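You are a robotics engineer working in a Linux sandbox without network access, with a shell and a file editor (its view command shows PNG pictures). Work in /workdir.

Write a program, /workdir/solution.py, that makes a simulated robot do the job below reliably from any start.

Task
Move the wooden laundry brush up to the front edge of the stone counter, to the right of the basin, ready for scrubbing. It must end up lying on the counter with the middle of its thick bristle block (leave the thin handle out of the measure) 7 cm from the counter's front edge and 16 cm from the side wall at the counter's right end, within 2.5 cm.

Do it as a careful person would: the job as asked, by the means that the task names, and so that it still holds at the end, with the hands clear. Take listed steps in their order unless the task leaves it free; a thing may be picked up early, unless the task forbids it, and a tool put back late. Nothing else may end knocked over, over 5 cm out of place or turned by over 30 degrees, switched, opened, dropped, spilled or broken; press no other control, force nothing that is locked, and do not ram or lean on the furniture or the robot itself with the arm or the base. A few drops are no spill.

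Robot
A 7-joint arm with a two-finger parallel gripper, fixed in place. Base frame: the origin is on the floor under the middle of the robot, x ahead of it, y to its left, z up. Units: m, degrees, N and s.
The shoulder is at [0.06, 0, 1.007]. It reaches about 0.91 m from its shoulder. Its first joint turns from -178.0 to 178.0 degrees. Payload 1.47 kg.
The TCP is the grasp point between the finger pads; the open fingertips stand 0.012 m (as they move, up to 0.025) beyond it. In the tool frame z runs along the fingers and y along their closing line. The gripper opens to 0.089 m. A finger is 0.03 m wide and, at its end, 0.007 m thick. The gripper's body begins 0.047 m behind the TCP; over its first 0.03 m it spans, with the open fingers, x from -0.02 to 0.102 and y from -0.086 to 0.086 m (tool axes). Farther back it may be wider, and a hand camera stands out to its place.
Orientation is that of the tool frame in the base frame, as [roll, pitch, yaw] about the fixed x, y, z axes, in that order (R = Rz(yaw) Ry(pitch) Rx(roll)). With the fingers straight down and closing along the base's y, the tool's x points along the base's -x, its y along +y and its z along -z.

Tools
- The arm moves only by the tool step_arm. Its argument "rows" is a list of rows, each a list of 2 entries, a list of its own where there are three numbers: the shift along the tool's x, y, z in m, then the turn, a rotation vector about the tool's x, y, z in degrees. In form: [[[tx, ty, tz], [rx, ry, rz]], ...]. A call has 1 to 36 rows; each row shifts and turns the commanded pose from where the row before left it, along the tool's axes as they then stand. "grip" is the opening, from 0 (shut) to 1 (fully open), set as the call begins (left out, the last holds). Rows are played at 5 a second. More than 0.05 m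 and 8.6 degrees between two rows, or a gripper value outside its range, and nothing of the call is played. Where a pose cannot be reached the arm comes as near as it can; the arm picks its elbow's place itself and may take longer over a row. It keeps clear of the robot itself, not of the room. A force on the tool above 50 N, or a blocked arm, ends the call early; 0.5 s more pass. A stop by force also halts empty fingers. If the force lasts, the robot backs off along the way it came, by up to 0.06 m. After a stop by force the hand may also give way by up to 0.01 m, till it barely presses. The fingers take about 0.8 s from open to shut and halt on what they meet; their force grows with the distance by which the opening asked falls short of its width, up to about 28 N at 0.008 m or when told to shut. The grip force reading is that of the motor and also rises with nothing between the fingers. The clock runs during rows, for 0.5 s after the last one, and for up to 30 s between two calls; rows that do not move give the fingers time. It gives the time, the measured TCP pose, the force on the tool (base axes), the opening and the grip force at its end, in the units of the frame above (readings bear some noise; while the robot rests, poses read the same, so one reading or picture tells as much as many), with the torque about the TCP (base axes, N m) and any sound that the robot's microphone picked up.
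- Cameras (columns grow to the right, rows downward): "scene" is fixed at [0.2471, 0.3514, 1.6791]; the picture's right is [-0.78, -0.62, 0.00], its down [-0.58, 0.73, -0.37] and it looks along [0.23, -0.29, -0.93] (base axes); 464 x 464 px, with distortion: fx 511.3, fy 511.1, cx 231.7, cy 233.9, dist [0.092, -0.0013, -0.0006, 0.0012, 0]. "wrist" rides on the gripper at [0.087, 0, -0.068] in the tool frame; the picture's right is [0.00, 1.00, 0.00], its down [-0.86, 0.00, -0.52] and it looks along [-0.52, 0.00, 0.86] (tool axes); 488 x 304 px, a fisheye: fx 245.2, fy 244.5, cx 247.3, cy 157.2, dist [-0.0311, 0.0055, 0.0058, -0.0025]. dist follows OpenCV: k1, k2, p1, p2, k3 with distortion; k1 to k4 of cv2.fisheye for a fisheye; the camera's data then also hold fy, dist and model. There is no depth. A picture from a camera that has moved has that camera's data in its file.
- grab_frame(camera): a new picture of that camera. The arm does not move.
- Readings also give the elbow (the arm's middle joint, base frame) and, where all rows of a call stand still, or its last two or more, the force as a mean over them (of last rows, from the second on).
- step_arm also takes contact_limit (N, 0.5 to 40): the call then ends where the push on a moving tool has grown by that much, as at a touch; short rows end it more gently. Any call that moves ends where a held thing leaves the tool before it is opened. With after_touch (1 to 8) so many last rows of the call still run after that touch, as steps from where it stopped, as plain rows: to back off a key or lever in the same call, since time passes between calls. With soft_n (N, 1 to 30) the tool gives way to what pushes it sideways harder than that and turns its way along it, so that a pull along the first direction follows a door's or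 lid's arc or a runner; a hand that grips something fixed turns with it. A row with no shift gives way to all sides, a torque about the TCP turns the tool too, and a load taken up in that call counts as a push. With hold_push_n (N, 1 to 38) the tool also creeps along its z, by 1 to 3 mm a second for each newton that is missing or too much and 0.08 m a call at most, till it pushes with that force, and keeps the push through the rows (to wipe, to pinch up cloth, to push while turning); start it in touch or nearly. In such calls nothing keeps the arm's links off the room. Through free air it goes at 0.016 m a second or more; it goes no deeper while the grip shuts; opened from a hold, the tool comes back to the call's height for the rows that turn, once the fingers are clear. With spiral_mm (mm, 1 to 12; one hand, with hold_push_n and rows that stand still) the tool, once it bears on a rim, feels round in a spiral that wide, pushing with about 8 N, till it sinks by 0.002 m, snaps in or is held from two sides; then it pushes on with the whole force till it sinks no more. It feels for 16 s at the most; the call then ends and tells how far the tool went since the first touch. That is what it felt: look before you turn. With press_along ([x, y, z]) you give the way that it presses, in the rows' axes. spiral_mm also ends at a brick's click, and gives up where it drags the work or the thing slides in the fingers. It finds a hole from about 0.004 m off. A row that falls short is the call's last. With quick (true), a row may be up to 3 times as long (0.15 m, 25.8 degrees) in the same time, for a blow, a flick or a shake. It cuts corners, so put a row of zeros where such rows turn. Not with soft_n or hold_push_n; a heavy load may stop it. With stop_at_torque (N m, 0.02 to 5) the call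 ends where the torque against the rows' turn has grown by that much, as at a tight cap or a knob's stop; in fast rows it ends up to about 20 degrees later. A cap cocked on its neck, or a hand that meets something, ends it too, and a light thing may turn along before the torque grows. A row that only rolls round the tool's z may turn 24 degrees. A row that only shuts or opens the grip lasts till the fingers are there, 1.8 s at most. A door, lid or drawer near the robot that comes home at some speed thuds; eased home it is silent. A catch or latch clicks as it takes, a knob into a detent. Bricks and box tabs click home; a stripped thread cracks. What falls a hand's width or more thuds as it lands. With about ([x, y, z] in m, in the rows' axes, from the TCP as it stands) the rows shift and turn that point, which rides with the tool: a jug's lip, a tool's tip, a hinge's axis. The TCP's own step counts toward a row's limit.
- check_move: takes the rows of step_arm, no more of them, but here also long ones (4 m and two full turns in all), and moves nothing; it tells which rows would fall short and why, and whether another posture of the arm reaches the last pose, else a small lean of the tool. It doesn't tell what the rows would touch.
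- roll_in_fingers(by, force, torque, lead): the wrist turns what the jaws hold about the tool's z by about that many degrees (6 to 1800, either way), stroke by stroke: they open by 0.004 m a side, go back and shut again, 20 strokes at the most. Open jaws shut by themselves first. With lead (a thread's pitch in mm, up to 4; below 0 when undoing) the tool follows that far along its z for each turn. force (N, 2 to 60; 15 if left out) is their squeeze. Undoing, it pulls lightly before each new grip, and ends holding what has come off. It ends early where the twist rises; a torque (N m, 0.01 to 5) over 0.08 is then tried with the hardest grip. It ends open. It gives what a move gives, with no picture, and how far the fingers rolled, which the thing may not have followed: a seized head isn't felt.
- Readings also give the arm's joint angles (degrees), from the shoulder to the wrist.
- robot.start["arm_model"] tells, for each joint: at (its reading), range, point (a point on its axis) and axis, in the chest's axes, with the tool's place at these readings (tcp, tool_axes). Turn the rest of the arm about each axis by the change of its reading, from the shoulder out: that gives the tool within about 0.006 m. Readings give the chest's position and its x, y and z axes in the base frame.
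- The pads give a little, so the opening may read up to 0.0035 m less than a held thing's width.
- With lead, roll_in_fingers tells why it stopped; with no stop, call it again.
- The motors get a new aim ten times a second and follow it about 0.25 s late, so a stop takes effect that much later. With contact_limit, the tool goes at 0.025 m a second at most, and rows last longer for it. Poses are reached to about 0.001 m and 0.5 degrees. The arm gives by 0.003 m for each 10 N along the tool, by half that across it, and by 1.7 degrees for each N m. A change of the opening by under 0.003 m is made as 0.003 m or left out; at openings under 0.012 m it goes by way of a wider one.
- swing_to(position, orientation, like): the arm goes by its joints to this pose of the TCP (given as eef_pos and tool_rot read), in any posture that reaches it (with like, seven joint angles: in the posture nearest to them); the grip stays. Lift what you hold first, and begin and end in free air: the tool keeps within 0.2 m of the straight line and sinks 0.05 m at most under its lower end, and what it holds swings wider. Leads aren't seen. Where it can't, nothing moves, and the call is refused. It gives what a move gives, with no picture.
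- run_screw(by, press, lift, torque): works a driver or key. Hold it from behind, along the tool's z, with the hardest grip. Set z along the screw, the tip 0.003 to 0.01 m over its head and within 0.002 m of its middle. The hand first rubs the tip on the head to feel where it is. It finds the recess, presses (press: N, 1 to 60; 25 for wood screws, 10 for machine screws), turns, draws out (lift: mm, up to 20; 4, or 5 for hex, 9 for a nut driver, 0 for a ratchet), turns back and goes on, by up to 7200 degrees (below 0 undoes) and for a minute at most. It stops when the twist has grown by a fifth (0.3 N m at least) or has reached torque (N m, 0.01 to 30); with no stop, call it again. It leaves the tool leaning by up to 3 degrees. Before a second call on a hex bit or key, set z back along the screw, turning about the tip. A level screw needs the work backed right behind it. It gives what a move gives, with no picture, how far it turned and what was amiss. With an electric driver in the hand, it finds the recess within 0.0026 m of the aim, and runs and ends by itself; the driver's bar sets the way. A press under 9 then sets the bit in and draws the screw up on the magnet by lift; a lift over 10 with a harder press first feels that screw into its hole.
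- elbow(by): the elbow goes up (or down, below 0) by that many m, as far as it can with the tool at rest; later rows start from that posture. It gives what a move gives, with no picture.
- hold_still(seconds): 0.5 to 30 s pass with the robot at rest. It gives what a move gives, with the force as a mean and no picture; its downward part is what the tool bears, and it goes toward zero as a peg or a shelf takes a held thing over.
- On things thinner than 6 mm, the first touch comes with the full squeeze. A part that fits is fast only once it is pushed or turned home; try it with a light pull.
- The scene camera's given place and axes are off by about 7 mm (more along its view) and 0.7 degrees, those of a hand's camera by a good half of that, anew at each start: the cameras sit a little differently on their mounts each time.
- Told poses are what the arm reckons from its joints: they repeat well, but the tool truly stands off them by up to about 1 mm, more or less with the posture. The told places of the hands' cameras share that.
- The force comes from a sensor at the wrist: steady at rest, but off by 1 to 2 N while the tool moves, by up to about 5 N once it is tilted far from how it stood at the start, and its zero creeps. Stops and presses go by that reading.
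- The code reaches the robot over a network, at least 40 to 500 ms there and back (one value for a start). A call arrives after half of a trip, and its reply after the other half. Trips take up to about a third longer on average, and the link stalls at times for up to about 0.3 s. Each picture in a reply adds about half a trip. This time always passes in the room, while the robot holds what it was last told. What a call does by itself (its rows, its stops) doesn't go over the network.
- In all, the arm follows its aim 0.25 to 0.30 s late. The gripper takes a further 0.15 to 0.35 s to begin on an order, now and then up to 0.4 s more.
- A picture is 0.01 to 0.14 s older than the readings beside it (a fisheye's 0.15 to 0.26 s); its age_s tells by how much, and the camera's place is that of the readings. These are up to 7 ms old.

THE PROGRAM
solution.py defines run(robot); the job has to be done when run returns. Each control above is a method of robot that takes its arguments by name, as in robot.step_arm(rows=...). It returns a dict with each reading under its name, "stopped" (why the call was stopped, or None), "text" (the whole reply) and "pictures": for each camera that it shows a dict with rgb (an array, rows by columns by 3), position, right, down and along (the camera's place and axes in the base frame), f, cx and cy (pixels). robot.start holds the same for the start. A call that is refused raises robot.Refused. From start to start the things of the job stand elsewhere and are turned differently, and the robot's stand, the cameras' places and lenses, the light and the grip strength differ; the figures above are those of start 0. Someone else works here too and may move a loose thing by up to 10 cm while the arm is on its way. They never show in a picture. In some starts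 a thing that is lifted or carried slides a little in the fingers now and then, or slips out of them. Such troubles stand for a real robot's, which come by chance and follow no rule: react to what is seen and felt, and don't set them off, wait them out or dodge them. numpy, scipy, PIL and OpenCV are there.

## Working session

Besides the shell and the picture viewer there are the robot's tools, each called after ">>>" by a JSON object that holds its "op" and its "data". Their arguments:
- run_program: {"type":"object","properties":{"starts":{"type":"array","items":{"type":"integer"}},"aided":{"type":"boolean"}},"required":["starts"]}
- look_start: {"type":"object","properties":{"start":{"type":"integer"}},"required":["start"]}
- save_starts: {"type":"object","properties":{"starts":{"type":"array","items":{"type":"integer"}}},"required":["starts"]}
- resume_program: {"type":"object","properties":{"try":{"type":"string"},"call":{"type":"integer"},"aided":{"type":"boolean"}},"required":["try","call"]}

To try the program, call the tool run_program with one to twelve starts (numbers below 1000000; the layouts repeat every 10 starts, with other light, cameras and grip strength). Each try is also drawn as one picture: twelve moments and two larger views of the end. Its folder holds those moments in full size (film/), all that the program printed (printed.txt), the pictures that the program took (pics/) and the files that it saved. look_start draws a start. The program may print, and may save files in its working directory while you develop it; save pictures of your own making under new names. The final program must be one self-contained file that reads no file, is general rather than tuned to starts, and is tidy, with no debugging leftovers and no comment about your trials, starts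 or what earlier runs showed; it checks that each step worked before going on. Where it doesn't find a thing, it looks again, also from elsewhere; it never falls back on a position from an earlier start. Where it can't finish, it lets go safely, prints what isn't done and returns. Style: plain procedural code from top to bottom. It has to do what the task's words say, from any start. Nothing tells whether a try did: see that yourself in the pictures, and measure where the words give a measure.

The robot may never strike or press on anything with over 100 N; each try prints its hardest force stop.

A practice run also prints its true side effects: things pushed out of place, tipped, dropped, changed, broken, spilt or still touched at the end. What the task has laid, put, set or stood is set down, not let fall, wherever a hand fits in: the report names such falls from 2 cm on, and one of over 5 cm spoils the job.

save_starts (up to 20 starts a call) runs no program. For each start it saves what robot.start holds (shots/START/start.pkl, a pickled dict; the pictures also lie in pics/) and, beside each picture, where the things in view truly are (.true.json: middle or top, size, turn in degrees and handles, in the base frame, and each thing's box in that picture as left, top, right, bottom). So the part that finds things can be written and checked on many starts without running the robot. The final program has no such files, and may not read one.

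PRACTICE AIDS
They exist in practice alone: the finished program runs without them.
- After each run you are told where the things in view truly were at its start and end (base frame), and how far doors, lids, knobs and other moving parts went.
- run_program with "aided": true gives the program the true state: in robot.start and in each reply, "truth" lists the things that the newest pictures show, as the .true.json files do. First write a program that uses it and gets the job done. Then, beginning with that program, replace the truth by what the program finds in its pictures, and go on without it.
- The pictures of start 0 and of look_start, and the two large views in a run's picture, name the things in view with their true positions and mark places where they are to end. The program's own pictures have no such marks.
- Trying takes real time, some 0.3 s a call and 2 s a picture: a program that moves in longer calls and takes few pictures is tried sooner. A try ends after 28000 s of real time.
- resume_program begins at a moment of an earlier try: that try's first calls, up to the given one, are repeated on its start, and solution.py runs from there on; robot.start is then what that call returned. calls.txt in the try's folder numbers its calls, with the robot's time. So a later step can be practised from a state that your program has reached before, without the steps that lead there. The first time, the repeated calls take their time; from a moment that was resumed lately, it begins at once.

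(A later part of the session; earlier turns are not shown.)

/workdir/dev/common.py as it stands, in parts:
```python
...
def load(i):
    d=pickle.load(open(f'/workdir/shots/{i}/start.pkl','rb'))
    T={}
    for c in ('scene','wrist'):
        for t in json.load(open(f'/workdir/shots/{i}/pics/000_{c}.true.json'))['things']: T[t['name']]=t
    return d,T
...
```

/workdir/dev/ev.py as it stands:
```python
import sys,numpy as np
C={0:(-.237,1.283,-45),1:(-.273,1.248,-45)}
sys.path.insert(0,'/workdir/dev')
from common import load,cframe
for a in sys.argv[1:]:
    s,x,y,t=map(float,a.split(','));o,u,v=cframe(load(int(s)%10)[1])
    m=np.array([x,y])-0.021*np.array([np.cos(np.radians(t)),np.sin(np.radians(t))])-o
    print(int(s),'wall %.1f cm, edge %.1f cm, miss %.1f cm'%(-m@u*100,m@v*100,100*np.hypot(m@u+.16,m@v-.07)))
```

View /workdir/runs/016_start206/film.png

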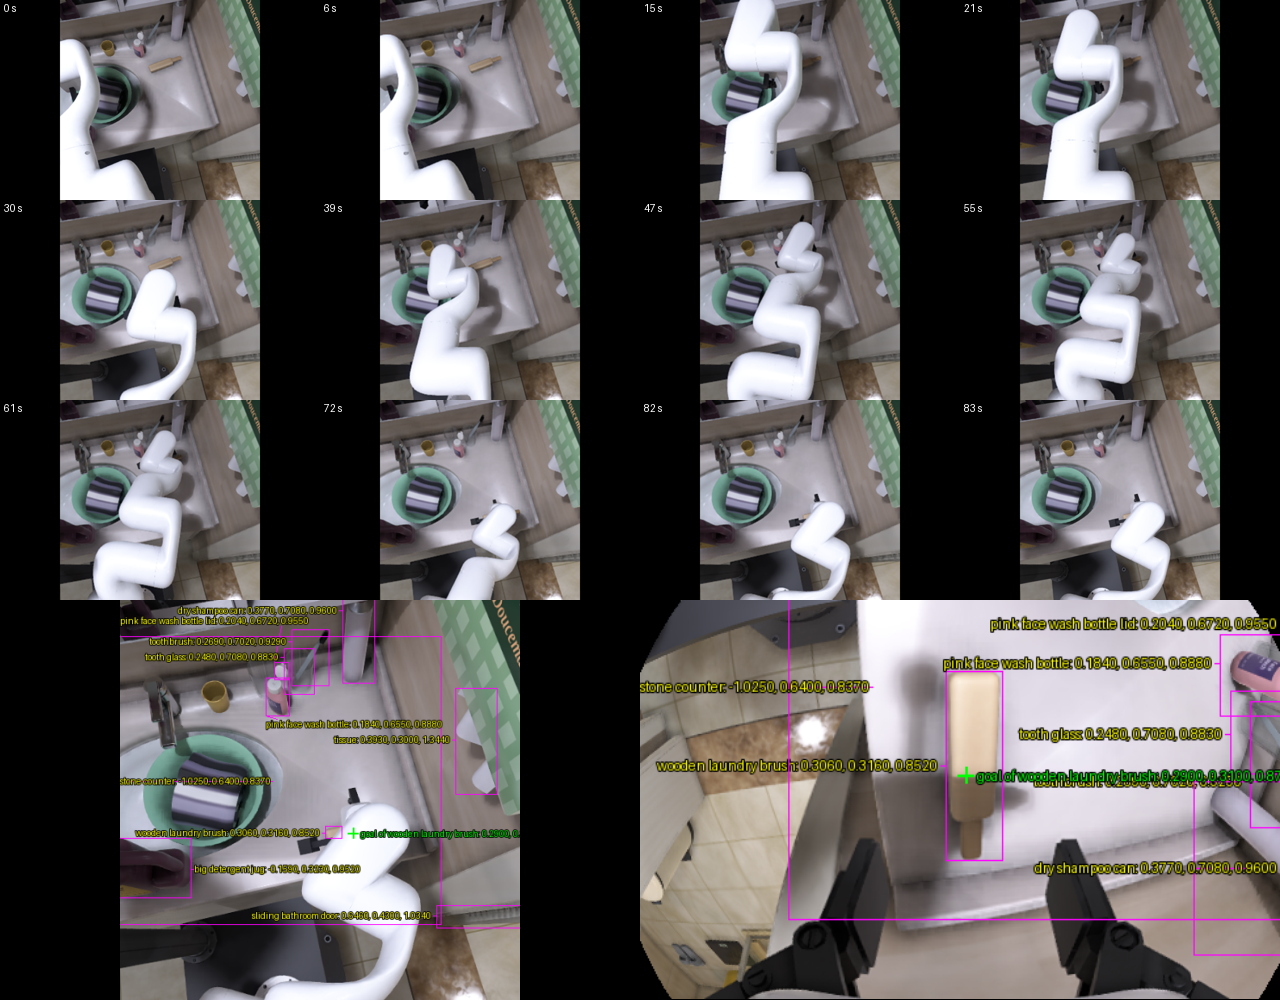

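>>> {"op": "run_program", "data": {"starts": [3310,4721,5832,6943,7054,8165,9276,1387,2498,3509,77716,88828]}}

```text
start 3310: the program ran to its end; ended at 78 s after 28 calls; force stops 0; side effects: none; picture: runs/017_start3310/film.png
truly, at the start (base frame, m): wooden laundry brush middle [0.57, 0.275, 0.852], turned -35.0 degrees; stone counter middle [-0.237, 1.283, 0.837], turned -45.0 degrees; detergent jug cap middle [0.133, 0.47, 1.076], turned -52.0 degrees; big detergent jug middle [0.151, 0.447, 0.952], turned -52.0 degrees; spray can cap middle [0.045, 0.622, 0.968], turned 115.0 degrees; face mist nozzle middle [0.045, 0.622, 0.964], slid to -0.0 (shut 0.0, open 0.004); spray can middle [0.045, 0.622, 0.895], turned 115.0 degrees; basin tap lever middle [0.471, 0.64, 0.941], turned to -0.0 degrees (shut 0.0, open 28.0); striped scarf middle [0.376, 0.49, 0.742], its own corners [[0.353, 0.563, 0.731], [0.335, 0.546, 0.748], [0.332, 0.549, 0.701], [0.331, 0.547, 0.696]], 7% lying open
truly, at the end (base frame, m): wooden laundry brush middle [0.471, 0.104, 0.852], turned -45.0 degrees; stone counter middle [-0.237, 1.283, 0.837], turned -45.0 degrees; silicone face scrubber middle [0.603, 0.055, 1.309], turned -135.0 degrees; tissue middle [0.526, 0.04, 1.344], its own corners [[0.573, 0.083, 1.294], [0.478, -0.003, 1.294], [0.483, -0.002, 1.393], [0.567, 0.083, 1.394]], 7% lying open; pink face wash bottle middle [0.583, 0.485, 0.888], turned -95.0 degrees; dry shampoo can middle [0.757, 0.386, 0.96], turned 65.0 degrees; big detergent jug middle [0.151, 0.447, 0.952], turned -52.0 degrees; tooth glass middle [0.666, 0.477, 0.883], turned -45.0 degrees
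truly, parts that move: face mist nozzle slides from 0 (shut) to 4 (open) mm: -0 at the start, -0 to -0 on the way, -0 at the end; basin tap lever turns from 0 (shut) to 28 (open) degrees: -0 at the start, -0 to -0 on the way, -0 at the end; pink face wash bottle lid turns from 0 (shut) to 150 (open) degrees: 118 at the start, 118 to 118 on the way, 118 at the end; dry shampoo nozzle slides from 0 (shut) to 4 (open) mm: -0 at the start, -0 to -0 on the way, -0 at the end
Done: the brush lies at its place.

start 4721: the program ran to its end; ended at 103 s after 37 calls; force stops 0; side effects: none; picture: runs/017_start4721/film.png
truly, at the start (base frame, m): wooden laundry brush middle [0.609, 0.275, 0.852], turned -35.0 degrees; stone counter middle [-0.273, 1.248, 0.837], turned -45.0 degrees; detergent jug cap middle [0.098, 0.435, 1.076], turned -52.0 degrees; silicone face scrubber middle [0.568, 0.019, 1.309], turned -135.0 degrees; big detergent jug middle [0.116, 0.412, 0.952], turned -52.0 degrees; comb middle [0.688, 0.328, 1.199], turned 60.0 degrees; spare key middle [0.646, 0.097, 1.291], turned -135.0 degrees; pink face wash bottle middle [0.556, 0.441, 0.888], turned -95.0 degrees; toothbrush middle [0.65, 0.414, 0.929], turned -47.0 degrees; dry shampoo can middle [0.73, 0.342, 0.96], turned 65.0 degrees; tooth glass middle [0.583, 0.494, 0.883], turned -45.0 degrees; basin tap lever middle [0.436, 0.604, 0.941], turned to -0.0 degrees (shut 0.0, open 28.0); striped scarf middle [0.341, 0.455, 0.742], its own corners [[0.318, 0.528, 0.731], [0.3, 0.51, 0.748], [0.297, 0.514, 0.701], [0.295, 0.511, 0.696]], 7% lying open; small wash bowl middle [0.337, 0.448, 0.747], turned -45.0 degrees
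truly, at the end (base frame, m): wooden laundry brush middle [0.436, 0.069, 0.852], turned -43.0 degrees; stone counter middle [-0.273, 1.248, 0.837], turned -45.0 degrees; silicone face scrubber middle [0.568, 0.019, 1.309], turned -135.0 degrees; spare key middle [0.646, 0.097, 1.291], turned -135.0 degrees; big detergent jug middle [0.116, 0.412, 0.952], turned -52.0 degrees; pink face wash bottle lid middle [0.583, 0.438, 0.955], turned to 118.0 degrees (shut 0.0, open 150.0); pink face wash bottle middle [0.556, 0.441, 0.888], turned -95.0 degrees
truly, parts that move: basin tap lever turns from 0 (shut) to 28 (open) degrees: -0 at the start, -0 to -0 on the way, -0 at the end; pink face wash bottle lid turns from 0 (shut) to 150 (open) degrees: 118 at the start, 118 to 118 on the way, 118 at the end; dry shampoo nozzle slides from 0 (shut) to 4 (open) mm: -0 at the start, -0 to -0 on the way, -0 at the end
Done: the brush lies at its place.

start 5832: the program ran to its end; ended at 101 s after 32 calls; force stops 0; side effects: none; picture: runs/017_start5832/film.png
truly, at the start (base frame, m): wooden laundry brush middle [0.678, 0.155, 0.852], turned -35.0 degrees; stone counter middle [-0.166, 1.213, 0.837], turned -45.0 degrees; tissue middle [0.596, -0.031, 1.344], its own corners [[0.644, 0.013, 1.294], [0.549, -0.074, 1.294], [0.554, -0.073, 1.393], [0.638, 0.013, 1.394]], 7% lying open; silicone face scrubber middle [0.674, -0.016, 1.309], turned -135.0 degrees; hanging tissue pack middle [0.6, -0.034, 1.568], turned -135.0 degrees; spare key middle [0.752, 0.062, 1.291], turned -135.0 degrees
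truly, at the end (base frame, m): wooden laundry brush middle [0.544, 0.033, 0.852], turned -46.0 degrees; stone counter middle [-0.166, 1.213, 0.837], turned -45.0 degrees; silicone face scrubber middle [0.674, -0.016, 1.309], turned -135.0 degrees; tissue middle [0.596, -0.031, 1.344], its own corners [[0.644, 0.013, 1.294], [0.549, -0.074, 1.294], [0.554, -0.073, 1.393], [0.638, 0.013, 1.394]], 7% lying open; spare key middle [0.752, 0.062, 1.291], turned -135.0 degrees; dry shampoo can middle [0.829, 0.314, 0.96], turned 65.0 degrees; pink face wash bottle middle [0.655, 0.413, 0.888], turned -95.0 degrees; big detergent jug middle [0.222, 0.377, 0.952], turned -52.0 degrees; tooth glass middle [0.738, 0.405, 0.883], turned -45.0 degrees
truly, parts that move: pink face wash bottle lid turns from 0 (shut) to 150 (open) degrees: 118 at the start, 118 to 118 on the way, 118 at the end; dry shampoo nozzle slides from 0 (shut) to 4 (open) mm: -0 at the start, -0 to -0 on the way, -0 at the end; basin tap lever turns from 0 (shut) to 28 (open) degrees: -0 at the start, -0 to -0 on the way, -0 at the end
Done: the brush lies at its place.

start 6943: the program ran to its end; ended at 70 s after 27 calls; force stops 0; side effects: none; picture: runs/017_start6943/film.png
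truly, at the start (base frame, m): wooden laundry brush middle [0.633, 0.139, 0.852], turned -35.0 degrees; stone counter middle [-0.202, 1.177, 0.837], turned -45.0 degrees; big detergent jug middle [0.187, 0.341, 0.952], turned -52.0 degrees; detergent jug cap middle [0.169, 0.364, 1.076], turned -52.0 degrees; pink face wash bottle lid middle [0.693, 0.328, 0.955], turned to 118.0 degrees (shut 0.0, open 150.0); pink face wash bottle middle [0.667, 0.33, 0.888], turned -95.0 degrees; striped scarf middle [0.412, 0.384, 0.742], its own corners [[0.388, 0.457, 0.731], [0.371, 0.44, 0.748], [0.368, 0.443, 0.701], [0.366, 0.441, 0.696]], 7% lying open; small wash bowl middle [0.408, 0.377, 0.747], turned -45.0 degrees
truly, at the end (base frame, m): wooden laundry brush middle [0.517, 0.004, 0.852], turned -45.0 degrees; stone counter middle [-0.202, 1.177, 0.837], turned -45.0 degrees; pink face wash bottle lid middle [0.693, 0.328, 0.955], turned to 118.0 degrees (shut 0.0, open 150.0); pink face wash bottle middle [0.667, 0.33, 0.888], turned -95.0 degrees; toothbrush middle [0.76, 0.304, 0.929], turned -47.0 degrees; dry shampoo can middle [0.84, 0.232, 0.96], turned 65.0 degrees; tooth glass middle [0.749, 0.323, 0.883], turned -45.0 degrees; big detergent jug middle [0.187, 0.341, 0.952], turned -52.0 degrees; tooth glass middle [0.694, 0.384, 0.883], turned -45.0 degrees
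truly, parts that move: pink face wash bottle lid turns from 0 (shut) to 150 (open) degrees: 118 at the start, 118 to 118 on the way, 118 at the end; basin tap lever turns from 0 (shut) to 28 (open) degrees: -0 at the start, -0 to -0 on the way, -0 at the end; dry shampoo nozzle slides from 0 (shut) to 4 (open) mm: -0 at the start, -0 to -0 on the way, -0 at the end
Done: the brush lies at its place.

start 7054: the program ran to its end; ended at 90 s after 33 calls; force stops 0; side effects: none; picture: runs/017_start7054/film.png
truly, at the start (base frame, m): wooden laundry brush middle [0.688, 0.216, 0.852], turned -35.0 degrees; stone counter middle [-0.202, 1.248, 0.837], turned -45.0 degrees; tissue middle [0.561, 0.005, 1.344], its own corners [[0.609, 0.048, 1.294], [0.513, -0.039, 1.294], [0.519, -0.038, 1.393], [0.603, 0.048, 1.394]], 7% lying open; bathroom door thumb turn middle [0.597, -0.341, 0.954], turned to 90.0 degrees (shut 0.0, open 90.0); sliding bathroom door middle [0.832, -0.082, 1.034], slid to 0.658 (shut 0.0, open 0.658)
truly, at the end (base frame, m): wooden laundry brush middle [0.51, 0.071, 0.852], turned -45.0 degrees; stone counter middle [-0.202, 1.248, 0.837], turned -45.0 degrees; tissue middle [0.561, 0.005, 1.344], its own corners [[0.609, 0.048, 1.294], [0.513, -0.039, 1.294], [0.519, -0.038, 1.393], [0.603, 0.048, 1.394]], 7% lying open; pink face wash bottle middle [0.662, 0.406, 0.888], turned -95.0 degrees; toothbrush middle [0.755, 0.379, 0.929], turned -47.0 degrees; dry shampoo can middle [0.836, 0.307, 0.96], turned 65.0 degrees; tooth glass middle [0.745, 0.398, 0.883], turned -45.0 degrees; big detergent jug middle [0.187, 0.412, 0.952], turned -52.0 degrees
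truly, parts that move: bathroom door thumb turn turns from 0 (shut) to 90 (open) degrees: 90 at the start, 90 to 90 on the way, 90 at the end; sliding bathroom door slides from 0 (shut) to 658 (open) mm: 658 at the start, 658 to 658 on the way, 658 at the end; pink face wash bottle lid turns from 0 (shut) to 150 (open) degrees: 118 at the start, 118 to 118 on the way, 118 at the end; dry shampoo nozzle slides from 0 (shut) to 4 (open) mm: -0 at the start, -0 to -0 on the way, -0 at the end
Done: the brush lies at its place.

start 8165: the program ran to its end; ended at 94 s after 32 calls; force stops 0; side effects: none; picture: runs/017_start8165/film.png
truly, at the start (base frame, m): wooden laundry brush middle [0.583, 0.185, 0.852], turned -35.0 degrees; stone counter middle [-0.237, 1.213, 0.837], turned -45.0 degrees; silicone face scrubber middle [0.603, -0.016, 1.309], turned -135.0 degrees; spare key middle [0.681, 0.062, 1.291], turned -135.0 degrees; hanging tissue pack middle [0.529, -0.034, 1.568], turned -135.0 degrees
truly, at the end (base frame, m): wooden laundry brush middle [0.477, 0.039, 0.852], turned -45.0 degrees; stone counter middle [-0.237, 1.213, 0.837], turned -45.0 degrees; silicone face scrubber middle [0.603, -0.016, 1.309], turned -135.0 degrees; pink face wash bottle middle [0.629, 0.368, 0.888], turned -95.0 degrees; spare key middle [0.681, 0.062, 1.291], turned -135.0 degrees; toothbrush middle [0.722, 0.342, 0.929], turned -47.0 degrees; dry shampoo can middle [0.803, 0.269, 0.96], turned 65.0 degrees; tooth glass middle [0.711, 0.361, 0.883], turned -45.0 degrees; big detergent jug middle [0.152, 0.377, 0.952], turned -52.0 degrees; striped scarf middle [0.377, 0.42, 0.742], its own corners [[0.353, 0.492, 0.731], [0.336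, 0.475, 0.748], [0.332, 0.478, 0.701], [0.331, 0.476, 0.696]], 7% lying open; small wash bowl middle [0.373, 0.412, 0.747], turned -45.0 degrees
truly, parts that move: pink face wash bottle lid turns from 0 (shut) to 150 (open) degrees: 118 at the start, 118 to 118 on the way, 118 at the end; basin tap lever turns from 0 (shut) to 28 (open) degrees: -0 at the start, -0 to -0 on the way, -0 at the end; dry shampoo nozzle slides from 0 (shut) to 4 (open) mm: -0 at the start, -0 to -0 on the way, -0 at the end
Done: the brush lies at its place.

start 9276: the program ran to its end; ended at 96 s after 33 calls; force stops 0; side effects: none; picture: runs/017_start9276/film.png
truly, at the start (base frame, m): wooden laundry brush middle [0.292, 0.571, 0.852], turned 10.0 degrees; stone counter middle [-1.025, 0.64, 0.837], turned 0.0 degrees; tissue middle [0.393, 0.3, 1.344], its own corners [[0.397, 0.364, 1.294], [0.391, 0.236, 1.294], [0.394, 0.24, 1.393], [0.392, 0.36, 1.394]], 7% lying open; silicone face scrubber middle [0.438, 0.365, 1.309], turned -90.0 degrees
truly, at the end (base frame, m): wooden laundry brush middle [0.308, 0.315, 0.852], turned 0.0 degrees; stone counter middle [-1.025, 0.64, 0.837], turned 0.0 degrees; silicone face scrubber middle [0.438, 0.365, 1.309], turned -90.0 degrees; tissue middle [0.393, 0.3, 1.344], its own corners [[0.397, 0.364, 1.294], [0.391, 0.236, 1.294], [0.394, 0.24, 1.393], [0.392, 0.36, 1.394]], 7% lying open; pink face wash bottle lid middle [0.204, 0.672, 0.955], turned to 118.0 degrees (shut 0.0, open 150.0); pink face wash bottle middle [0.184, 0.655, 0.888], turned -50.0 degrees; toothbrush middle [0.269, 0.702, 0.929], turned -2.0 degrees; comb middle [0.305, 0.668, 1.199], turned 105.0 degrees; dry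 shampoo can middle [0.377, 0.708, 0.96], turned 110.0 degrees; tooth glass middle [0.248, 0.708, 0.883], turned 0.0 degrees
truly, parts that move: pink face wash bottle lid turns from 0 (shut) to 150 (open) degrees: 118 at the start, 118 to 118 on the way, 118 at the end; basin tap lever turns from 0 (shut) to 28 (open) degrees: -0 at the start, -0 to -0 on the way, -0 at the end
Done: the brush lies at its place.

start 1387: the program ran to its end; ended at 71 s after 27 calls; force stops 0; side effects: none; picture: runs/017_start1387/film.png
truly, at the start (base frame, m): wooden laundry brush middle [0.548, 0.221, 0.852], turned -35.0 degrees; stone counter middle [-0.237, 1.213, 0.837], turned -45.0 degrees; pink face wash bottle lid middle [0.668, 0.354, 0.955], turned to 118.0 degrees (shut 0.0, open 150.0); big detergent jug middle [0.151, 0.377, 0.952], turned -52.0 degrees; pink face wash bottle middle [0.641, 0.356, 0.888], turned -95.0 degrees; silicone face scrubber middle [0.603, -0.016, 1.309], turned -135.0 degrees; toothbrush middle [0.735, 0.329, 0.929], turned -47.0 degrees; dosing cap middle [0.573, 0.483, 0.864], turned -45.0 degrees; tissue middle [0.526, -0.03, 1.344], its own corners [[0.573, 0.013, 1.294], [0.478, -0.074, 1.294], [0.483, -0.073, 1.393], [0.567, 0.013, 1.394]], 7% lying open; spare key middle [0.681, 0.062, 1.291], turned -135.0 degrees; basin tap lever middle [0.471, 0.569, 0.941], turned to -0.0 degrees (shut 0.0, open 28.0); striped scarf middle [0.376, 0.42, 0.742], its own corners [[0.353, 0.492, 0.731], [0.335, 0.475, 0.748], [0.332, 0.478, 0.701], [0.331, 0.476, 0.696]], 7% lying open; tooth glass middle [0.724, 0.348, 0.883], turned -45.0 degrees; small wash bowl middle [0.372, 0.412, 0.747], turned -45.0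 degrees; dry shampoo can middle [0.815, 0.257, 0.96], turned 65.0 degrees
truly, at the end (base frame, m): wooden laundry brush middle [0.473, 0.035, 0.852], turned -45.0 degrees; stone counter middle [-0.237, 1.213, 0.837], turned -45.0 degrees; silicone face scrubber middle [0.603, -0.016, 1.309], turned -135.0 degrees; tissue middle [0.526, -0.03, 1.344], its own corners [[0.573, 0.013, 1.294], [0.478, -0.074, 1.294], [0.483, -0.073, 1.393], [0.567, 0.013, 1.394]], 7% lying open; pink face wash bottle middle [0.641, 0.356, 0.888], turned -95.0 degrees; spare key middle [0.681, 0.062, 1.291], turned -135.0 degrees; toothbrush middle [0.735, 0.329, 0.929], turned -47.0 degrees; dry shampoo can middle [0.815, 0.257, 0.96], turned 65.0 degrees; tooth glass middle [0.724, 0.348, 0.883], turned -45.0 degrees; big detergent jug middle [0.151, 0.377, 0.952], turned -52.0 degrees
truly, parts that move: pink face wash bottle lid turns from 0 (shut) to 150 (open) degrees: 118 at the start, 118 to 118 on the way, 118 at the end; basin tap lever turns from 0 (shut) to 28 (open) degrees: -0 at the start, -0 to -0 on the way, -0 at the end
Done: the brush lies at its place.

start 2498: the program ran to its end; ended at 102 s after 33 calls; force stops 0; side effects: none; picture: runs/017_start2498/film.png
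truly, at the start (base frame, m): wooden laundry brush middle [0.341, 0.566, 0.852], turned 10.0 degrees; stone counter middle [-1.025, 0.64, 0.837], turned 0.0 degrees; tissue middle [0.393, 0.3, 1.344], its own corners [[0.397, 0.364, 1.294], [0.391, 0.236, 1.294], [0.394, 0.24, 1.393], [0.392, 0.36, 1.394]], 7% lying open
truly, at the end (base frame, m): wooden laundry brush middle [0.307, 0.312, 0.852], turned 0.0 degrees; stone counter middle [-1.025, 0.64, 0.837], turned 0.0 degrees; tissue middle [0.393, 0.3, 1.344], its own corners [[0.397, 0.364, 1.294], [0.391, 0.236, 1.294], [0.394, 0.24, 1.393], [0.392, 0.36, 1.394]], 7% lying open; pink face wash bottle lid middle [0.148, 0.672, 0.955], turned to 118.0 degrees (shut 0.0, open 150.0); pink face wash bottle middle [0.128, 0.655, 0.888], turned -50.0 degrees; dry shampoo can middle [0.321, 0.708, 0.96], turned 110.0 degrees; toothbrush middle [0.213, 0.702, 0.929], turned -2.0 degrees; comb middle [0.305, 0.668, 1.199], turned 105.0 degrees; big detergent jug middle [-0.159, 0.323, 0.952], turned -7.0 degrees; tooth glass middle [0.192, 0.708, 0.883], turned 0.0 degrees; striped scarf middle [-0.03, 0.513, 0.742], its own corners [[-0.098, 0.548, 0.731], [-0.098, 0.523, 0.748], [-0.103, 0.523, 0.701], [-0.103, 0.52, 0.696]], 7% lying open; small wash bowl middle [-0.028, 0.505, 0.747], turned 0.0 degrees
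truly, parts that move: pink face wash bottle lid turns from 0 (shut) to 150 (open) degrees: 118 at the start, 118 to 118 on the way, 118 at the end; dry shampoo nozzle slides from 0 (shut) to 4 (open) mm: -0 at the start, -0 to -0 on the way, -0 at the end; basin tap lever turns from 0 (shut) to 28 (open) degrees: -0 at the start, -0 to -0 on the way, -0 at the end
Done: the brush lies at its place.

start 3509: the program ran to its end; ended at 89 s after 28 calls; force stops 0; side effects: none; picture: runs/017_start3509/film.png
truly, at the start (base frame, m): wooden laundry brush middle [0.539, -0.241, 0.852], turned -80.0 degrees; stone counter middle [0.64, 1.025, 0.837], turned -90.0 degrees; big detergent jug middle [0.323, 0.159, 0.952], turned -97.0 degrees; pink face wash bottle lid middle [0.672, -0.191, 0.955], turned to 118.0 degrees (shut 0.0, open 150.0); pink face wash bottle middle [0.655, -0.171, 0.888], turned -140.0 degrees; basin tap lever middle [0.685, 0.069, 0.941], turned to -0.0 degrees (shut 0.0, open 28.0); toothbrush middle [0.702, -0.256, 0.929], turned -92.0 degrees; tooth glass middle [0.712, -0.152, 0.883], turned -90.0 degrees; striped scarf middle [0.513, 0.03, 0.742], its own corners [[0.548, 0.098, 0.731], [0.523, 0.098, 0.748], [0.523, 0.103, 0.701], [0.52, 0.103, 0.696]], 7% lying open; dosing cap middle [0.697, -0.033, 0.864], turned -90.0 degrees; small wash bowl middle [0.505, 0.028, 0.747], turned -90.0 degrees; tooth glass middle [0.708, -0.235, 0.883], turned -90.0 degrees; dry shampoo can middle [0.708, -0.364, 0.96], turned 20.0 degrees
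truly, at the end (base frame, m): wooden laundry brush middle [0.315, -0.31, 0.852], turned -90.0 degrees; stone counter middle [0.64, 1.025, 0.837], turned -90.0 degrees; pink face wash bottle lid middle [0.672, -0.191, 0.955], turned to 118.0 degrees (shut 0.0, open 150.0); pink face wash bottle middle [0.655, -0.171, 0.888], turned -140.0 degrees; toothbrush middle [0.702, -0.256, 0.929], turned -92.0 degrees; dry shampoo can middle [0.708, -0.364, 0.96], turned 20.0 degrees; tooth glass middle [0.708, -0.235, 0.883], turned -90.0 degrees; big detergent jug middle [0.323, 0.159, 0.952], turned -97.0 degrees; tooth glass middle [0.712, -0.152, 0.883], turned -90.0 degrees
truly, parts that move: pink face wash bottle lid turns from 0 (shut) to 150 (open) degrees: 118 at the start, 118 to 118 on the way, 118 at the end; basin tap lever turns from 0 (shut) to 28 (open) degrees: -0 at the start, -0 to -0 on the way, -0 at the end
Done: the brush lies at its place.

start 77716: the program ran to its end; ended at 97 s after 31 calls; force stops 0; side effects: none; picture: runs/017_start77716/film.png
truly, at the start (base frame, m): wooden laundry brush middle [0.292, 0.571, 0.852], turned 10.0 degrees; stone counter middle [-1.025, 0.64, 0.837], turned 0.0 degrees; tissue middle [0.393, 0.3, 1.344], its own corners [[0.397, 0.364, 1.294], [0.391, 0.236, 1.294], [0.394, 0.24, 1.393], [0.392, 0.36, 1.394]], 7% lying open; spare key middle [0.438, 0.475, 1.291], turned -90.0 degrees; hanging tissue pack middle [0.398, 0.3, 1.568], turned -90.0 degrees; sliding bathroom door middle [0.646, 0.43, 1.034], slid to 0.658 (shut 0.0, open 0.658)
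truly, at the end (base frame, m): wooden laundry brush middle [0.307, 0.307, 0.852], turned 0.0 degrees; stone counter middle [-1.025, 0.64, 0.837], turned 0.0 degrees; tissue middle [0.393, 0.3, 1.344], its own corners [[0.397, 0.364, 1.294], [0.391, 0.236, 1.294], [0.394, 0.24, 1.393], [0.392, 0.36, 1.394]], 7% lying open; spare key middle [0.438, 0.475, 1.291], turned -90.0 degrees; pink face wash bottle lid middle [0.204, 0.672, 0.955], turned to 118.0 degrees (shut 0.0, open 150.0); pink face wash bottle middle [0.184, 0.655, 0.888], turned -50.0 degrees; big detergent jug middle [-0.159, 0.323, 0.952], turned -7.0 degrees; toothbrush middle [0.269, 0.702, 0.929], turned -2.0 degrees; comb middle [0.305, 0.668, 1.199], turned 105.0 degrees; dry shampoo can middle [0.377, 0.708, 0.96], turned 110.0 degrees; tooth glass middle [0.248, 0.708, 0.883], turned 0.0 degrees
truly, parts that move: sliding bathroom door slides from 0 (shut) to 658 (open) mm: 658 at the start, 658 to 658 on the way, 658 at the end; pink face wash bottle lid turns from 0 (shut) to 150 (open) degrees: 118 at the start, 118 to 118 on the way, 118 at the end; basin tap lever turns from 0 (shut) to 28 (open) degrees: -0 at the start, -0 to -0 on the way, -0 at the end
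Done: the brush lies at its place.

start 88828: the program ran to its end; ended at 125 s after 40 calls; force stops 0; side effects: none; picture: runs/017_start88828/film.png
truly, at the start (base frame, m): wooden laundry brush middle [0.341, 0.566, 0.852], turned 10.0 degrees; stone counter middle [-1.025, 0.64, 0.837], turned 0.0 degrees; tissue middle [0.393, 0.3, 1.344], its own corners [[0.397, 0.364, 1.294], [0.391, 0.236, 1.294], [0.394, 0.24, 1.393], [0.392, 0.36, 1.394]], 7% lying open; silicone face scrubber middle [0.438, 0.365, 1.309], turned -90.0 degrees; spare key middle [0.438, 0.475, 1.291], turned -90.0 degrees; hanging tissue pack middle [0.398, 0.3, 1.568], turned -90.0 degrees
truly, at the end (base frame, m): wooden laundry brush middle [0.304, 0.312, 0.852], turned 4.0 degrees; stone counter middle [-1.025, 0.64, 0.837], turned 0.0 degrees; silicone face scrubber middle [0.438, 0.365, 1.309], turned -90.0 degrees; tissue middle [0.393, 0.3, 1.344], its own corners [[0.397, 0.364, 1.294], [0.391, 0.236, 1.294], [0.394, 0.24, 1.393], [0.392, 0.36, 1.394]], 7% lying open; big detergent jug middle [-0.159, 0.323, 0.952], turned -7.0 degrees; spare key middle [0.438, 0.475, 1.291], turned -90.0 degrees; pink face wash bottle lid middle [0.148, 0.672, 0.955], turned to 118.0 degrees (shut 0.0, open 150.0); pink face wash bottle middle [0.128, 0.655, 0.888], turned -50.0 degrees
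truly, parts that move: pink face wash bottle lid turns from 0 (shut) to 150 (open) degrees: 118 at the start, 118 to 118 on the way, 118 at the end; dry shampoo nozzle slides from 0 (shut) to 4 (open) mm: -0 at the start, -0 to -0 on the way, -0 at the end; basin tap lever turns from 0 (shut) to 28 (open) degrees: -0 at the start, -0 to -0 on the way, -0 at the end
Done: the brush lies at its place.
```

```bash
cd /workdir && for d in runs/016*; do echo "$d: $(awk '{printf "%s ", substr($4,1,1)}' $d/calls.txt)"; done; ls runs/016_start203/pics
```

```text
runs/016_start200: s s e s e s s e s e s s s e s g s g s g g s g s s s g s s s s s s g 
runs/016_start201: s s e s s e s e s s e s g s g s g g s g s s s g s s s s s s g 
runs/016_start202: s s e s e s s e s g s g s g g s g s s s g s s g s g s s s g s s s s s s g 
runs/016_start203: s s e s s e s e s s e s g s g s g g s g s s s g s s g s g s s s g s s s s s s g 
runs/016_start204: s s e s s e s e s s e s g s g s g g s g s g s s s g s s s s s s g 
runs/016_start205: s e s e s s e s g s g s g g s g s s s g s s s s s s g 
runs/016_start206: s s e s e s s e s g s g s g g s g s s s g s s s s s s g 
runs/016_start207: s e s e s s e s g s g s g g s g s s s g s s s s s s g 
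runs/016_start208: s s e s e s s e s g s g s g g s g s g s g s s s g s s s s s s g 
runs/016_start209: s s e s s e s e s s e s g s g s g g s g s s s g s s s s s s g 
000_scene.json
000_scene.png
000_wrist.json
000_wrist.png
017_wrist.json
017_wrist.png
020_wrist.json
020_wrist.png
023_wrist.json
023_wrist.png
024_wrist.json
024_wrist.png
027_wrist.json
027_wrist.png
032_wrist.json
032_wrist.png
036_wrist.json
036_wrist.png
039_wrist.json
039_wrist.png
044_wrist.json
044_wrist.png
054_wrist.json
054_wrist.png
```

```bash
cd /workdir && python3 dev/ev.py 3310,0.471,0.104,-45 4721,0.436,0.069,-43 5832,0.544,0.033,-46 6943,0.517,0.004,-45 7054,0.51,0.071,-45 8165,0.477,0.039,-45 9276,0.308,0.315,0 1387,0.473,0.035,-45 2498,0.307,0.312,0 3509,0.315,-0.31,-90 77716,0.307,0.307,0 88828,0.304,0.312,4
for d in runs/017*; do echo "$d: $(awk '{printf "%s", substr($4,1,1)}' $d/calls.txt)"; done
cat runs/016_start203/pics/032_wrist.json; echo
python3 - <<'E'
import glob,json,numpy as np
from PIL import Image, ImageDraw
runs=['016_start202','016_start203','017_start4721','017_start88828']
W,H=325,203
sheet=Image.new('RGB',(W*4,H*len(runs)))
for r,run in enumerate(runs):
    fs=sorted(glob.glob(f'runs/{run}/pics/*_wrist.png'))
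    print(run,[(f.split('/')[-1][:3],round(json.load(open(f[:-3]+'json'))['position'][2],3)) for f in fs])
    for c,f in enumerate(fs[-6:-2]):
        im=Image.open(f).convert('RGB').resize((W,H)); ImageDraw.Draw(im).text((4,4),run[4:]+' '+f.split('/')[-1][:3],fill=(255,0,0)); sheet.paste(im,(c*W,r*H))
sheet.save('dev/retry.png')
# height of the hand at the last look, against that at the grip: more than usual means the brush hung lower in the fingers
for d in sorted(glob.glob('runs/01[67]_*')):
    fs=sorted(glob.glob(d+'/pics/*_wrist.json')); a,b=[json.load(open(f)) for f in fs[-2:]]
    def tcpz(j):
        r,dn,al=[np.array(j[k]) for k in('right','down','along')]
        z=-0.52*dn+0.86*al; x=-0.86*dn-0.52*al
        return np.array(j['position'])-0.087*x+0.068*z, z
    (p,z),(q,z2)=tcpz(a),tcpz(b)
    print(d[5:], 'lean %.0f/%.0f'%(np.degrees(np.arccos(-z[2]/np.linalg.norm(z))),np.degrees(np.arccos(-z2[2]/np.linalg.norm(z2)))),'set-down minus grip height mm %.1f'%(1000*((q+0.13*z2)[2]-p[2])))
E
```

```text
3310 wall 16.2 cm, edge 6.7 cm, miss 0.3 cm
4721 wall 16.1 cm, edge 6.7 cm, miss 0.3 cm
5832 wall 15.9 cm, edge 6.9 cm, miss 0.2 cm
6943 wall 15.8 cm, edge 7.9 cm, miss 0.9 cm
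7054 wall 16.0 cm, edge 7.1 cm, miss 0.1 cm
8165 wall 16.1 cm, edge 7.5 cm, miss 0.5 cm
9276 wall 16.3 cm, edge 7.5 cm, miss 0.6 cm
1387 wall 16.1 cm, edge 6.9 cm, miss 0.1 cm
2498 wall 16.4 cm, edge 7.2 cm, miss 0.4 cm
3509 wall 16.1 cm, edge 7.5 cm, miss 0.5 cm
77716 wall 16.4 cm, edge 6.7 cm, miss 0.5 cm
88828 wall 16.7 cm, edge 7.1 cm, miss 0.7 cm
runs/017_start1387: sesessesgsgsggsgsssgssssssg
runs/017_start2498: ssessesessesgsgsggsgsgsssgssssssg
runs/017_start3310: ssesessesgsgsggsgsssgssssssg
runs/017_start3509: sesesssesgsgsggsgsssgssssssg
runs/017_start4721: ssesessesgsgsggsgsssgssgsgsssgssssssg
runs/017_start5832: ssessesesssesgsgsggsgsssgssssssg
runs/017_start6943: sesessesgsgsggsgsssgssssssg
runs/017_start7054: ssessesessesgsgsggsgsgsssgssssssg
runs/017_start77716: ssessesessesgsgsggsgsssgssssssg
runs/017_start8165: ssessesesssesgsgsggsgsssgssssssg
runs/017_start88828: ssessesessesgsgsggsgsssgssgsgsssgssssssg
runs/017_start9276: ssessesessesgsgsggsgsgsssgssssssg
{"position": [0.5508, 0.1991, 0.9313], "right": [0.5864, 0.81, 0.0033], "down": [0.6929, -0.5037, 0.5158], "along": [0.4195, -0.3002, -0.8567], "f": 245.2, "cx": 247.3, "cy": 157.2, "fy": 244.5, "dist": [-0.0311, 0.0055, 0.0058, -0.0025], "model": "fisheye", "age_s": 0.221}
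016_start202 [('000', 1.172), ('013', 1.168), ('016', 1.137), ('019', 1.008), ('020', 1.008), ('023', 0.999), ('028', 0.931), ('032', 1.061), ('035', 1.0), ('040', 0.931), ('050', 1.061)]
016_start203 [('000', 1.204), ('017', 1.166), ('020', 1.137), ('023', 1.008), ('024', 1.008), ('027', 1.004), ('032', 0.931), ('036', 1.061), ('039', 1.003), ('044', 0.931), ('054', 1.062)]
017_start4721 [('000', 1.179), ('013', 1.167), ('016', 1.136), ('019', 1.009), ('020', 1.009), ('023', 1.002), ('028', 0.935), ('032', 1.062), ('035', 0.991), ('040', 0.926), ('050', 1.048)]
017_start88828 [('000', 1.204), ('017', 1.168), ('020', 1.137), ('023', 1.008), ('024', 1.008), ('027', 0.995), ('032', 0.943), ('036', 1.071), ('039', 0.981), ('044', 0.923), ('054', 1.043)]
016_start200 lean 0/0 set-down minus grip height mm -0.3
016_start201 lean 15/14 set-down minus grip height mm -0.1
016_start202 lean 0/0 set-down minus grip height mm -0.6
016_start203 lean 0/0 set-down minus grip height mm -0.4
016_start204 lean 0/0 set-down minus grip height mm -0.8
016_start205 lean 0/0 set-down minus grip height mm -0.9
016_start206 lean 13/13 set-down minus grip height mm 0.2
016_start207 lean 0/0 set-down minus grip height mm -1.0
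016_start208 lean 24/24 set-down minus grip height mm -0.0
016_start209 lean 0/0 set-down minus grip height mm 4.2
017_start1387 lean 0/0 set-down minus grip height mm -0.6
017_start2498 lean 10/2 set-down minus grip height mm -2.6
017_start3310 lean 0/0 set-down minus grip height mm -1.2
017_start3509 lean 0/0 set-down minus grip height mm -0.2
017_start4721 lean 24/24 set-down minus grip height mm 1.9
017_start5832 lean 0/0 set-down minus grip height mm 11.3
017_start6943 lean 0/0 set-down minus grip height mm 10.9
017_start7054 lean 0/0 set-down minus grip height mm 12.4
017_start77716 lean 12/12 set-down minus grip height mm -0.2
017_start8165 lean 0/0 set-down minus grip height mm -0.1
017_start88828 lean 24/24 set-down minus grip height mm 0.8
017_start9276 lean 11/12 set-down minus grip height mm 11.0
```

View /workdir/dev/retry.png

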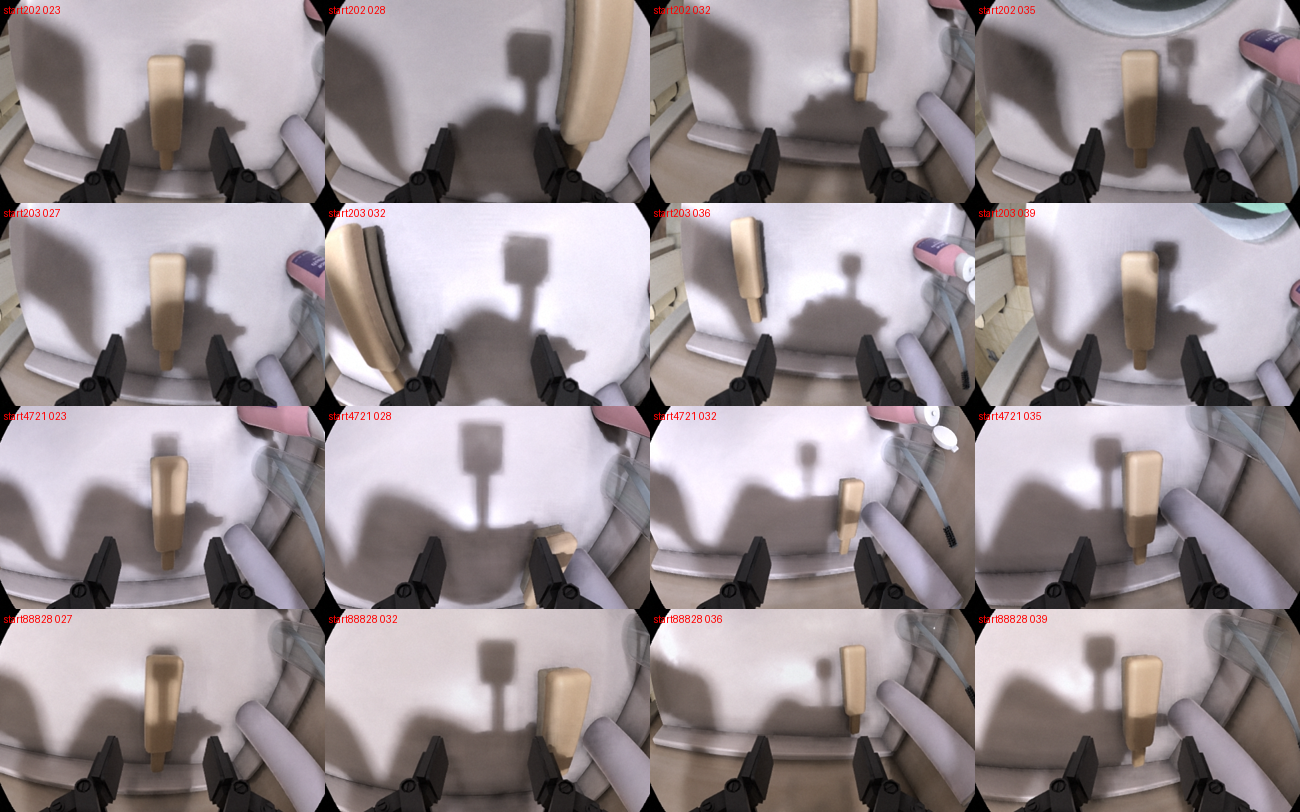

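```bash
cd /workdir && cp solution.py dev/final.py && md5sum dev/final.py && for r in 016_start209 017_start5832 017_start6943 017_start7054 017_start9276; do echo $r $(wc -l < runs/$r/calls.txt); tail -7 runs/$r/calls.txt | tr '\n' ';'; echo; done; sed -n 19,26p runs/017_start88828/calls.txt
cat > solution.py <<'E'
def run(robot):
    s = robot.start
    print(s["eef_pos"], s["tool_rot"], s["ft_force"], s["grip_width"], s["stopped"])
    T = robot.grab_frame(camera="wrist")["truth"]
    print([(t["centre"], t["yaw"], t["tilt"]) for t in T if t["name"].startswith("wooden")])
E
```

```text
48ae975f4ad39346376010ecb51d8710  dev/final.py
016_start209 31
25 71.6 s step_arm;26 73.4 s step_arm;27 83.8 s step_arm;28 85.5 s step_arm;29 87.1 s step_arm;30 93.3 s step_arm;31 93.4 s grab_frame;
017_start5832 32
26 80.9 s step_arm;27 82.8 s step_arm;28 91.0 s step_arm;29 92.3 s step_arm;30 93.8 s step_arm;31 100.2 s step_arm;32 100.4 s grab_frame;
017_start6943 27
21 50.7 s step_arm;22 52.6 s step_arm;23 61.0 s step_arm;24 62.1 s step_arm;25 63.6 s step_arm;26 70.0 s step_arm;27 70.2 s grab_frame;
017_start7054 33
27 69.6 s step_arm;28 71.4 s step_arm;29 81.5 s step_arm;30 82.5 s step_arm;31 83.8 s step_arm;32 90.0 s step_arm;33 90.1 s grab_frame;
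017_start9276 33
27 73.5 s step_arm;28 75.4 s step_arm;29 86.8 s step_arm;30 87.9 s step_arm;31 89.4 s step_arm;32 95.7 s step_arm;33 95.8 s grab_frame;
19 62.9 s step_arm
20 63.2 s grab_frame
21 66.5 s step_arm
22 70.8 s step_arm
23 72.3 s step_arm
24 72.6 s grab_frame
25 73.9 s step_arm
26 80.3 s step_arm
```

>>> {"op": "resume_program", "data": {"try": "017_start7054", "call": 30, "aided": true}}

```text
start 7054: the program ran to its end; ended at 83 s after 1 calls; force stops 0; side effects: wood brush is still touched; picture: runs/018_start7054/film.png
truly, at the start (base frame, m): wooden laundry brush middle [0.688, 0.216, 0.852], turned -35.0 degrees; stone counter middle [-0.202, 1.248, 0.837], turned -45.0 degrees; tissue middle [0.561, 0.005, 1.344], its own corners [[0.609, 0.048, 1.294], [0.513, -0.039, 1.294], [0.519, -0.038, 1.393], [0.603, 0.048, 1.394]], 7% lying open; bathroom door thumb turn middle [0.597, -0.341, 0.954], turned to 90.0 degrees (shut 0.0, open 90.0); sliding bathroom door middle [0.832, -0.082, 1.034], slid to 0.658 (shut 0.0, open 0.658)
truly, at the end (base frame, m): wooden laundry brush middle [0.51, 0.07, 0.852], turned -45.0 degrees; stone counter middle [-0.202, 1.248, 0.837], turned -45.0 degrees; small wash bowl middle [0.408, 0.448, 0.747], turned -45.0 degrees; striped scarf middle [0.412, 0.455, 0.742], its own corners [[0.388, 0.528, 0.731], [0.371, 0.51, 0.748], [0.368, 0.514, 0.701], [0.366, 0.511, 0.696]], 7% lying open; big detergent jug middle [0.187, 0.412, 0.952], turned -52.0 degrees; dry shampoo can middle [0.836, 0.307, 0.96], turned 65.0 degrees
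truly, parts that move: bathroom door thumb turn turns from 0 (shut) to 90 (open) degrees: 90 at the start, 90 to 90 on the way, 90 at the end; sliding bathroom door slides from 0 (shut) to 658 (open) mm: 658 at the start, 658 to 658 on the way, 658 at the end; pink face wash bottle lid turns from 0 (shut) to 150 (open) degrees: 118 at the start, 118 to 118 on the way, 118 at the end
[0.4926, 0.0875, 0.8764] [179.9, 0.2, 135.2] [-0.5, 0.3, 2.1] 0.034 stopped in row 2: the force on the tool changed by as much as was asked; the commanded pose now lies on the row's line, as far along as the tool got
[([0.51, 0.07, 0.852], -45.0, 0)]
```

>>> {"op": "resume_program", "data": {"try": "017_start9276", "call": 30, "aided": true}}

```text
start 9276: the program ran to its end; ended at 88 s after 1 calls; force stops 0; side effects: wood brush is still touched; picture: runs/019_start9276/film.png
truly, at the start (base frame, m): wooden laundry brush middle [0.292, 0.571, 0.852], turned 10.0 degrees; stone counter middle [-1.025, 0.64, 0.837], turned 0.0 degrees; tissue middle [0.393, 0.3, 1.344], its own corners [[0.397, 0.364, 1.294], [0.391, 0.236, 1.294], [0.394, 0.24, 1.393], [0.392, 0.36, 1.394]], 7% lying open; silicone face scrubber middle [0.438, 0.365, 1.309], turned -90.0 degrees
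truly, at the end (base frame, m): wooden laundry brush middle [0.308, 0.313, 0.854], turned 0.0 degrees; stone counter middle [-1.025, 0.64, 0.837], turned 0.0 degrees; pink face wash bottle middle [0.184, 0.655, 0.888], turned -50.0 degrees; pink face wash bottle lid middle [0.204, 0.672, 0.955], turned to 118.0 degrees (shut 0.0, open 150.0); small wash bowl middle [-0.028, 0.505, 0.747], turned 0.0 degrees; striped scarf middle [-0.03, 0.513, 0.742], its own corners [[-0.098, 0.548, 0.731], [-0.098, 0.523, 0.748], [-0.103, 0.523, 0.701], [-0.103, 0.52, 0.696]], 7% lying open; tooth glass middle [0.248, 0.708, 0.883], turned 0.0 degrees; toothbrush middle [0.269, 0.702, 0.929], turned -2.0 degrees; dry shampoo can middle [0.377, 0.708, 0.96], turned 110.0 degrees; silicone face scrubber middle [0.438, 0.365, 1.309], turned -90.0 degrees
truly, parts that move: pink face wash bottle lid turns from 0 (shut) to 150 (open) degrees: 118 at the start, 118 to 118 on the way, 118 at the end; sliding bathroom door slides from 0 (shut) to 658 (open) mm: 658 at the start, 658 to 658 on the way, 658 at the end
[0.282, 0.3071, 0.8804] [168.5, 2.1, 179.8] [-0.1, 0.0, -0.2] 0.0346 stopped in row 3: the force on the tool changed by as much as was asked; the commanded pose now lies on the row's line, as far along as the tool got
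[([0.308, 0.313, 0.854], 0.0, 8)]
```

>>> {"op": "resume_program", "data": {"try": "017_start88828", "call": 22, "aided": true}}

```text
start 88828: the program ran to its end; ended at 71 s after 1 calls; force stops 0; side effects: none; picture: runs/020_start88828/film.png
truly, at the start (base frame, m): wooden laundry brush middle [0.341, 0.566, 0.852], turned 10.0 degrees; stone counter middle [-1.025, 0.64, 0.837], turned 0.0 degrees; tissue middle [0.393, 0.3, 1.344], its own corners [[0.397, 0.364, 1.294], [0.391, 0.236, 1.294], [0.394, 0.24, 1.393], [0.392, 0.36, 1.394]], 7% lying open; silicone face scrubber middle [0.438, 0.365, 1.309], turned -90.0 degrees; spare key middle [0.438, 0.475, 1.291], turned -90.0 degrees; hanging tissue pack middle [0.398, 0.3, 1.568], turned -90.0 degrees
truly, at the end (base frame, m): wooden laundry brush middle [0.328, 0.63, 0.852], turned 18.0 degrees; stone counter middle [-1.025, 0.64, 0.837], turned 0.0 degrees; dry shampoo can middle [0.321, 0.708, 0.96], turned 110.0 degrees; toothbrush middle [0.213, 0.702, 0.929], turned -2.0 degrees; tooth glass middle [0.192, 0.708, 0.883], turned 0.0 degrees; pink face wash bottle middle [0.128, 0.655, 0.888], turned -50.0 degrees; pink face wash bottle lid middle [0.148, 0.672, 0.955], turned to 118.0 degrees (shut 0.0, open 150.0); tooth glass middle [0.109, 0.712, 0.883], turned 0.0 degrees; striped scarf middle [-0.03, 0.513, 0.742], its own corners [[-0.098, 0.548, 0.731], [-0.098, 0.523, 0.748], [-0.103, 0.523, 0.701], [-0.103, 0.52, 0.696]], 7% lying open; small wash bowl middle [-0.028, 0.505, 0.747], turned 0.0 degrees
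truly, parts that move: pink face wash bottle lid turns from 0 (shut) to 150 (open) degrees: 118 at the start, 118 to 118 on the way, 118 at the end; sliding bathroom door slides from 0 (shut) to 658 (open) mm: 658 at the start, 658 to 658 on the way, 658 at the end
[0.3215, 0.5601, 0.872] [170.4, 1.5, -170.1] [0.1, -0.2, -0.3] 0.0648 stopped in row 18: the force on the tool changed by as much as was asked; the commanded pose now lies on the row's line, as far along as the tool got
[([0.328, 0.63, 0.852], 18.0, 0)]
```

```bash
cd /workdir && cp dev/final.py solution.py && md5sum solution.py runs/017_start88828/solution.py && grep -c 'dbg' solution.py; sed -n 1,36p solution.py
```

```text
48ae975f4ad39346376010ecb51d8710  solution.py
48ae975f4ad39346376010ecb51d8710  runs/017_start88828/solution.py
0
"""Moves the laundry brush to its place near the counter's front edge, right of the basin.

Lengths are in metres and angles in radians. The counter is described by the corner where its
front edge meets the side wall, and by the direction of that edge toward the wall. The brush is
described by the point of the counter under its block's middle, and by the way its handle points.
"""
import cv2
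import numpy as np
from scipy.spatial.transform import Rotation

# The job.
FROM_WALL, FROM_EDGE = 0.16, 0.07
CLOSE_ENOUGH = 0.012
ATTEMPTS = 8

# The brush and the counter.
BLOCK_LENGTH, BLOCK_WIDTH = 0.118, 0.034
HANDLE_LENGTH, HANDLE_WIDTH = 0.042, 0.018
WOOD_LOW, WOOD_HIGH = 0.017, 0.030          # heights of the wood's lower and upper face over the counter
USUAL_HEIGHT, USUAL_UPSTAND = 0.85, 0.05    # first guesses; both are measured before the brush is touched
FREE_DEPTH = 0.30                           # this far in from the edge there is room for an upright hand

# The robot.
UP = np.array([0.0, 0.0, 1.0])
SHOULDER = np.array([0.06, 0.0, 0.0])       # the point of the floor under it
STILL = [[0, 0, 0], [0, 0, 0]]
OPEN, AJAR, SHUT = 1.0, 0.73, 0.0
HOVER, CARRY_HEIGHT = 0.075, 0.012
MOST_LEAN = np.radians(24)                  # of the hand, at the back of the counter
TUCKED = 0.29                               # reach at which the hand passes the end of the side wall
LOW = USUAL_HEIGHT + 0.23                   # height for swinging in from the wall's side
HIGH = USUAL_HEIGHT + 0.295                 # height for swinging in over the things by the basin
TWIST = np.radians(145)                     # keeps the last joint clear of its stops


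# ---------------------------------------------------------------- geometry
```

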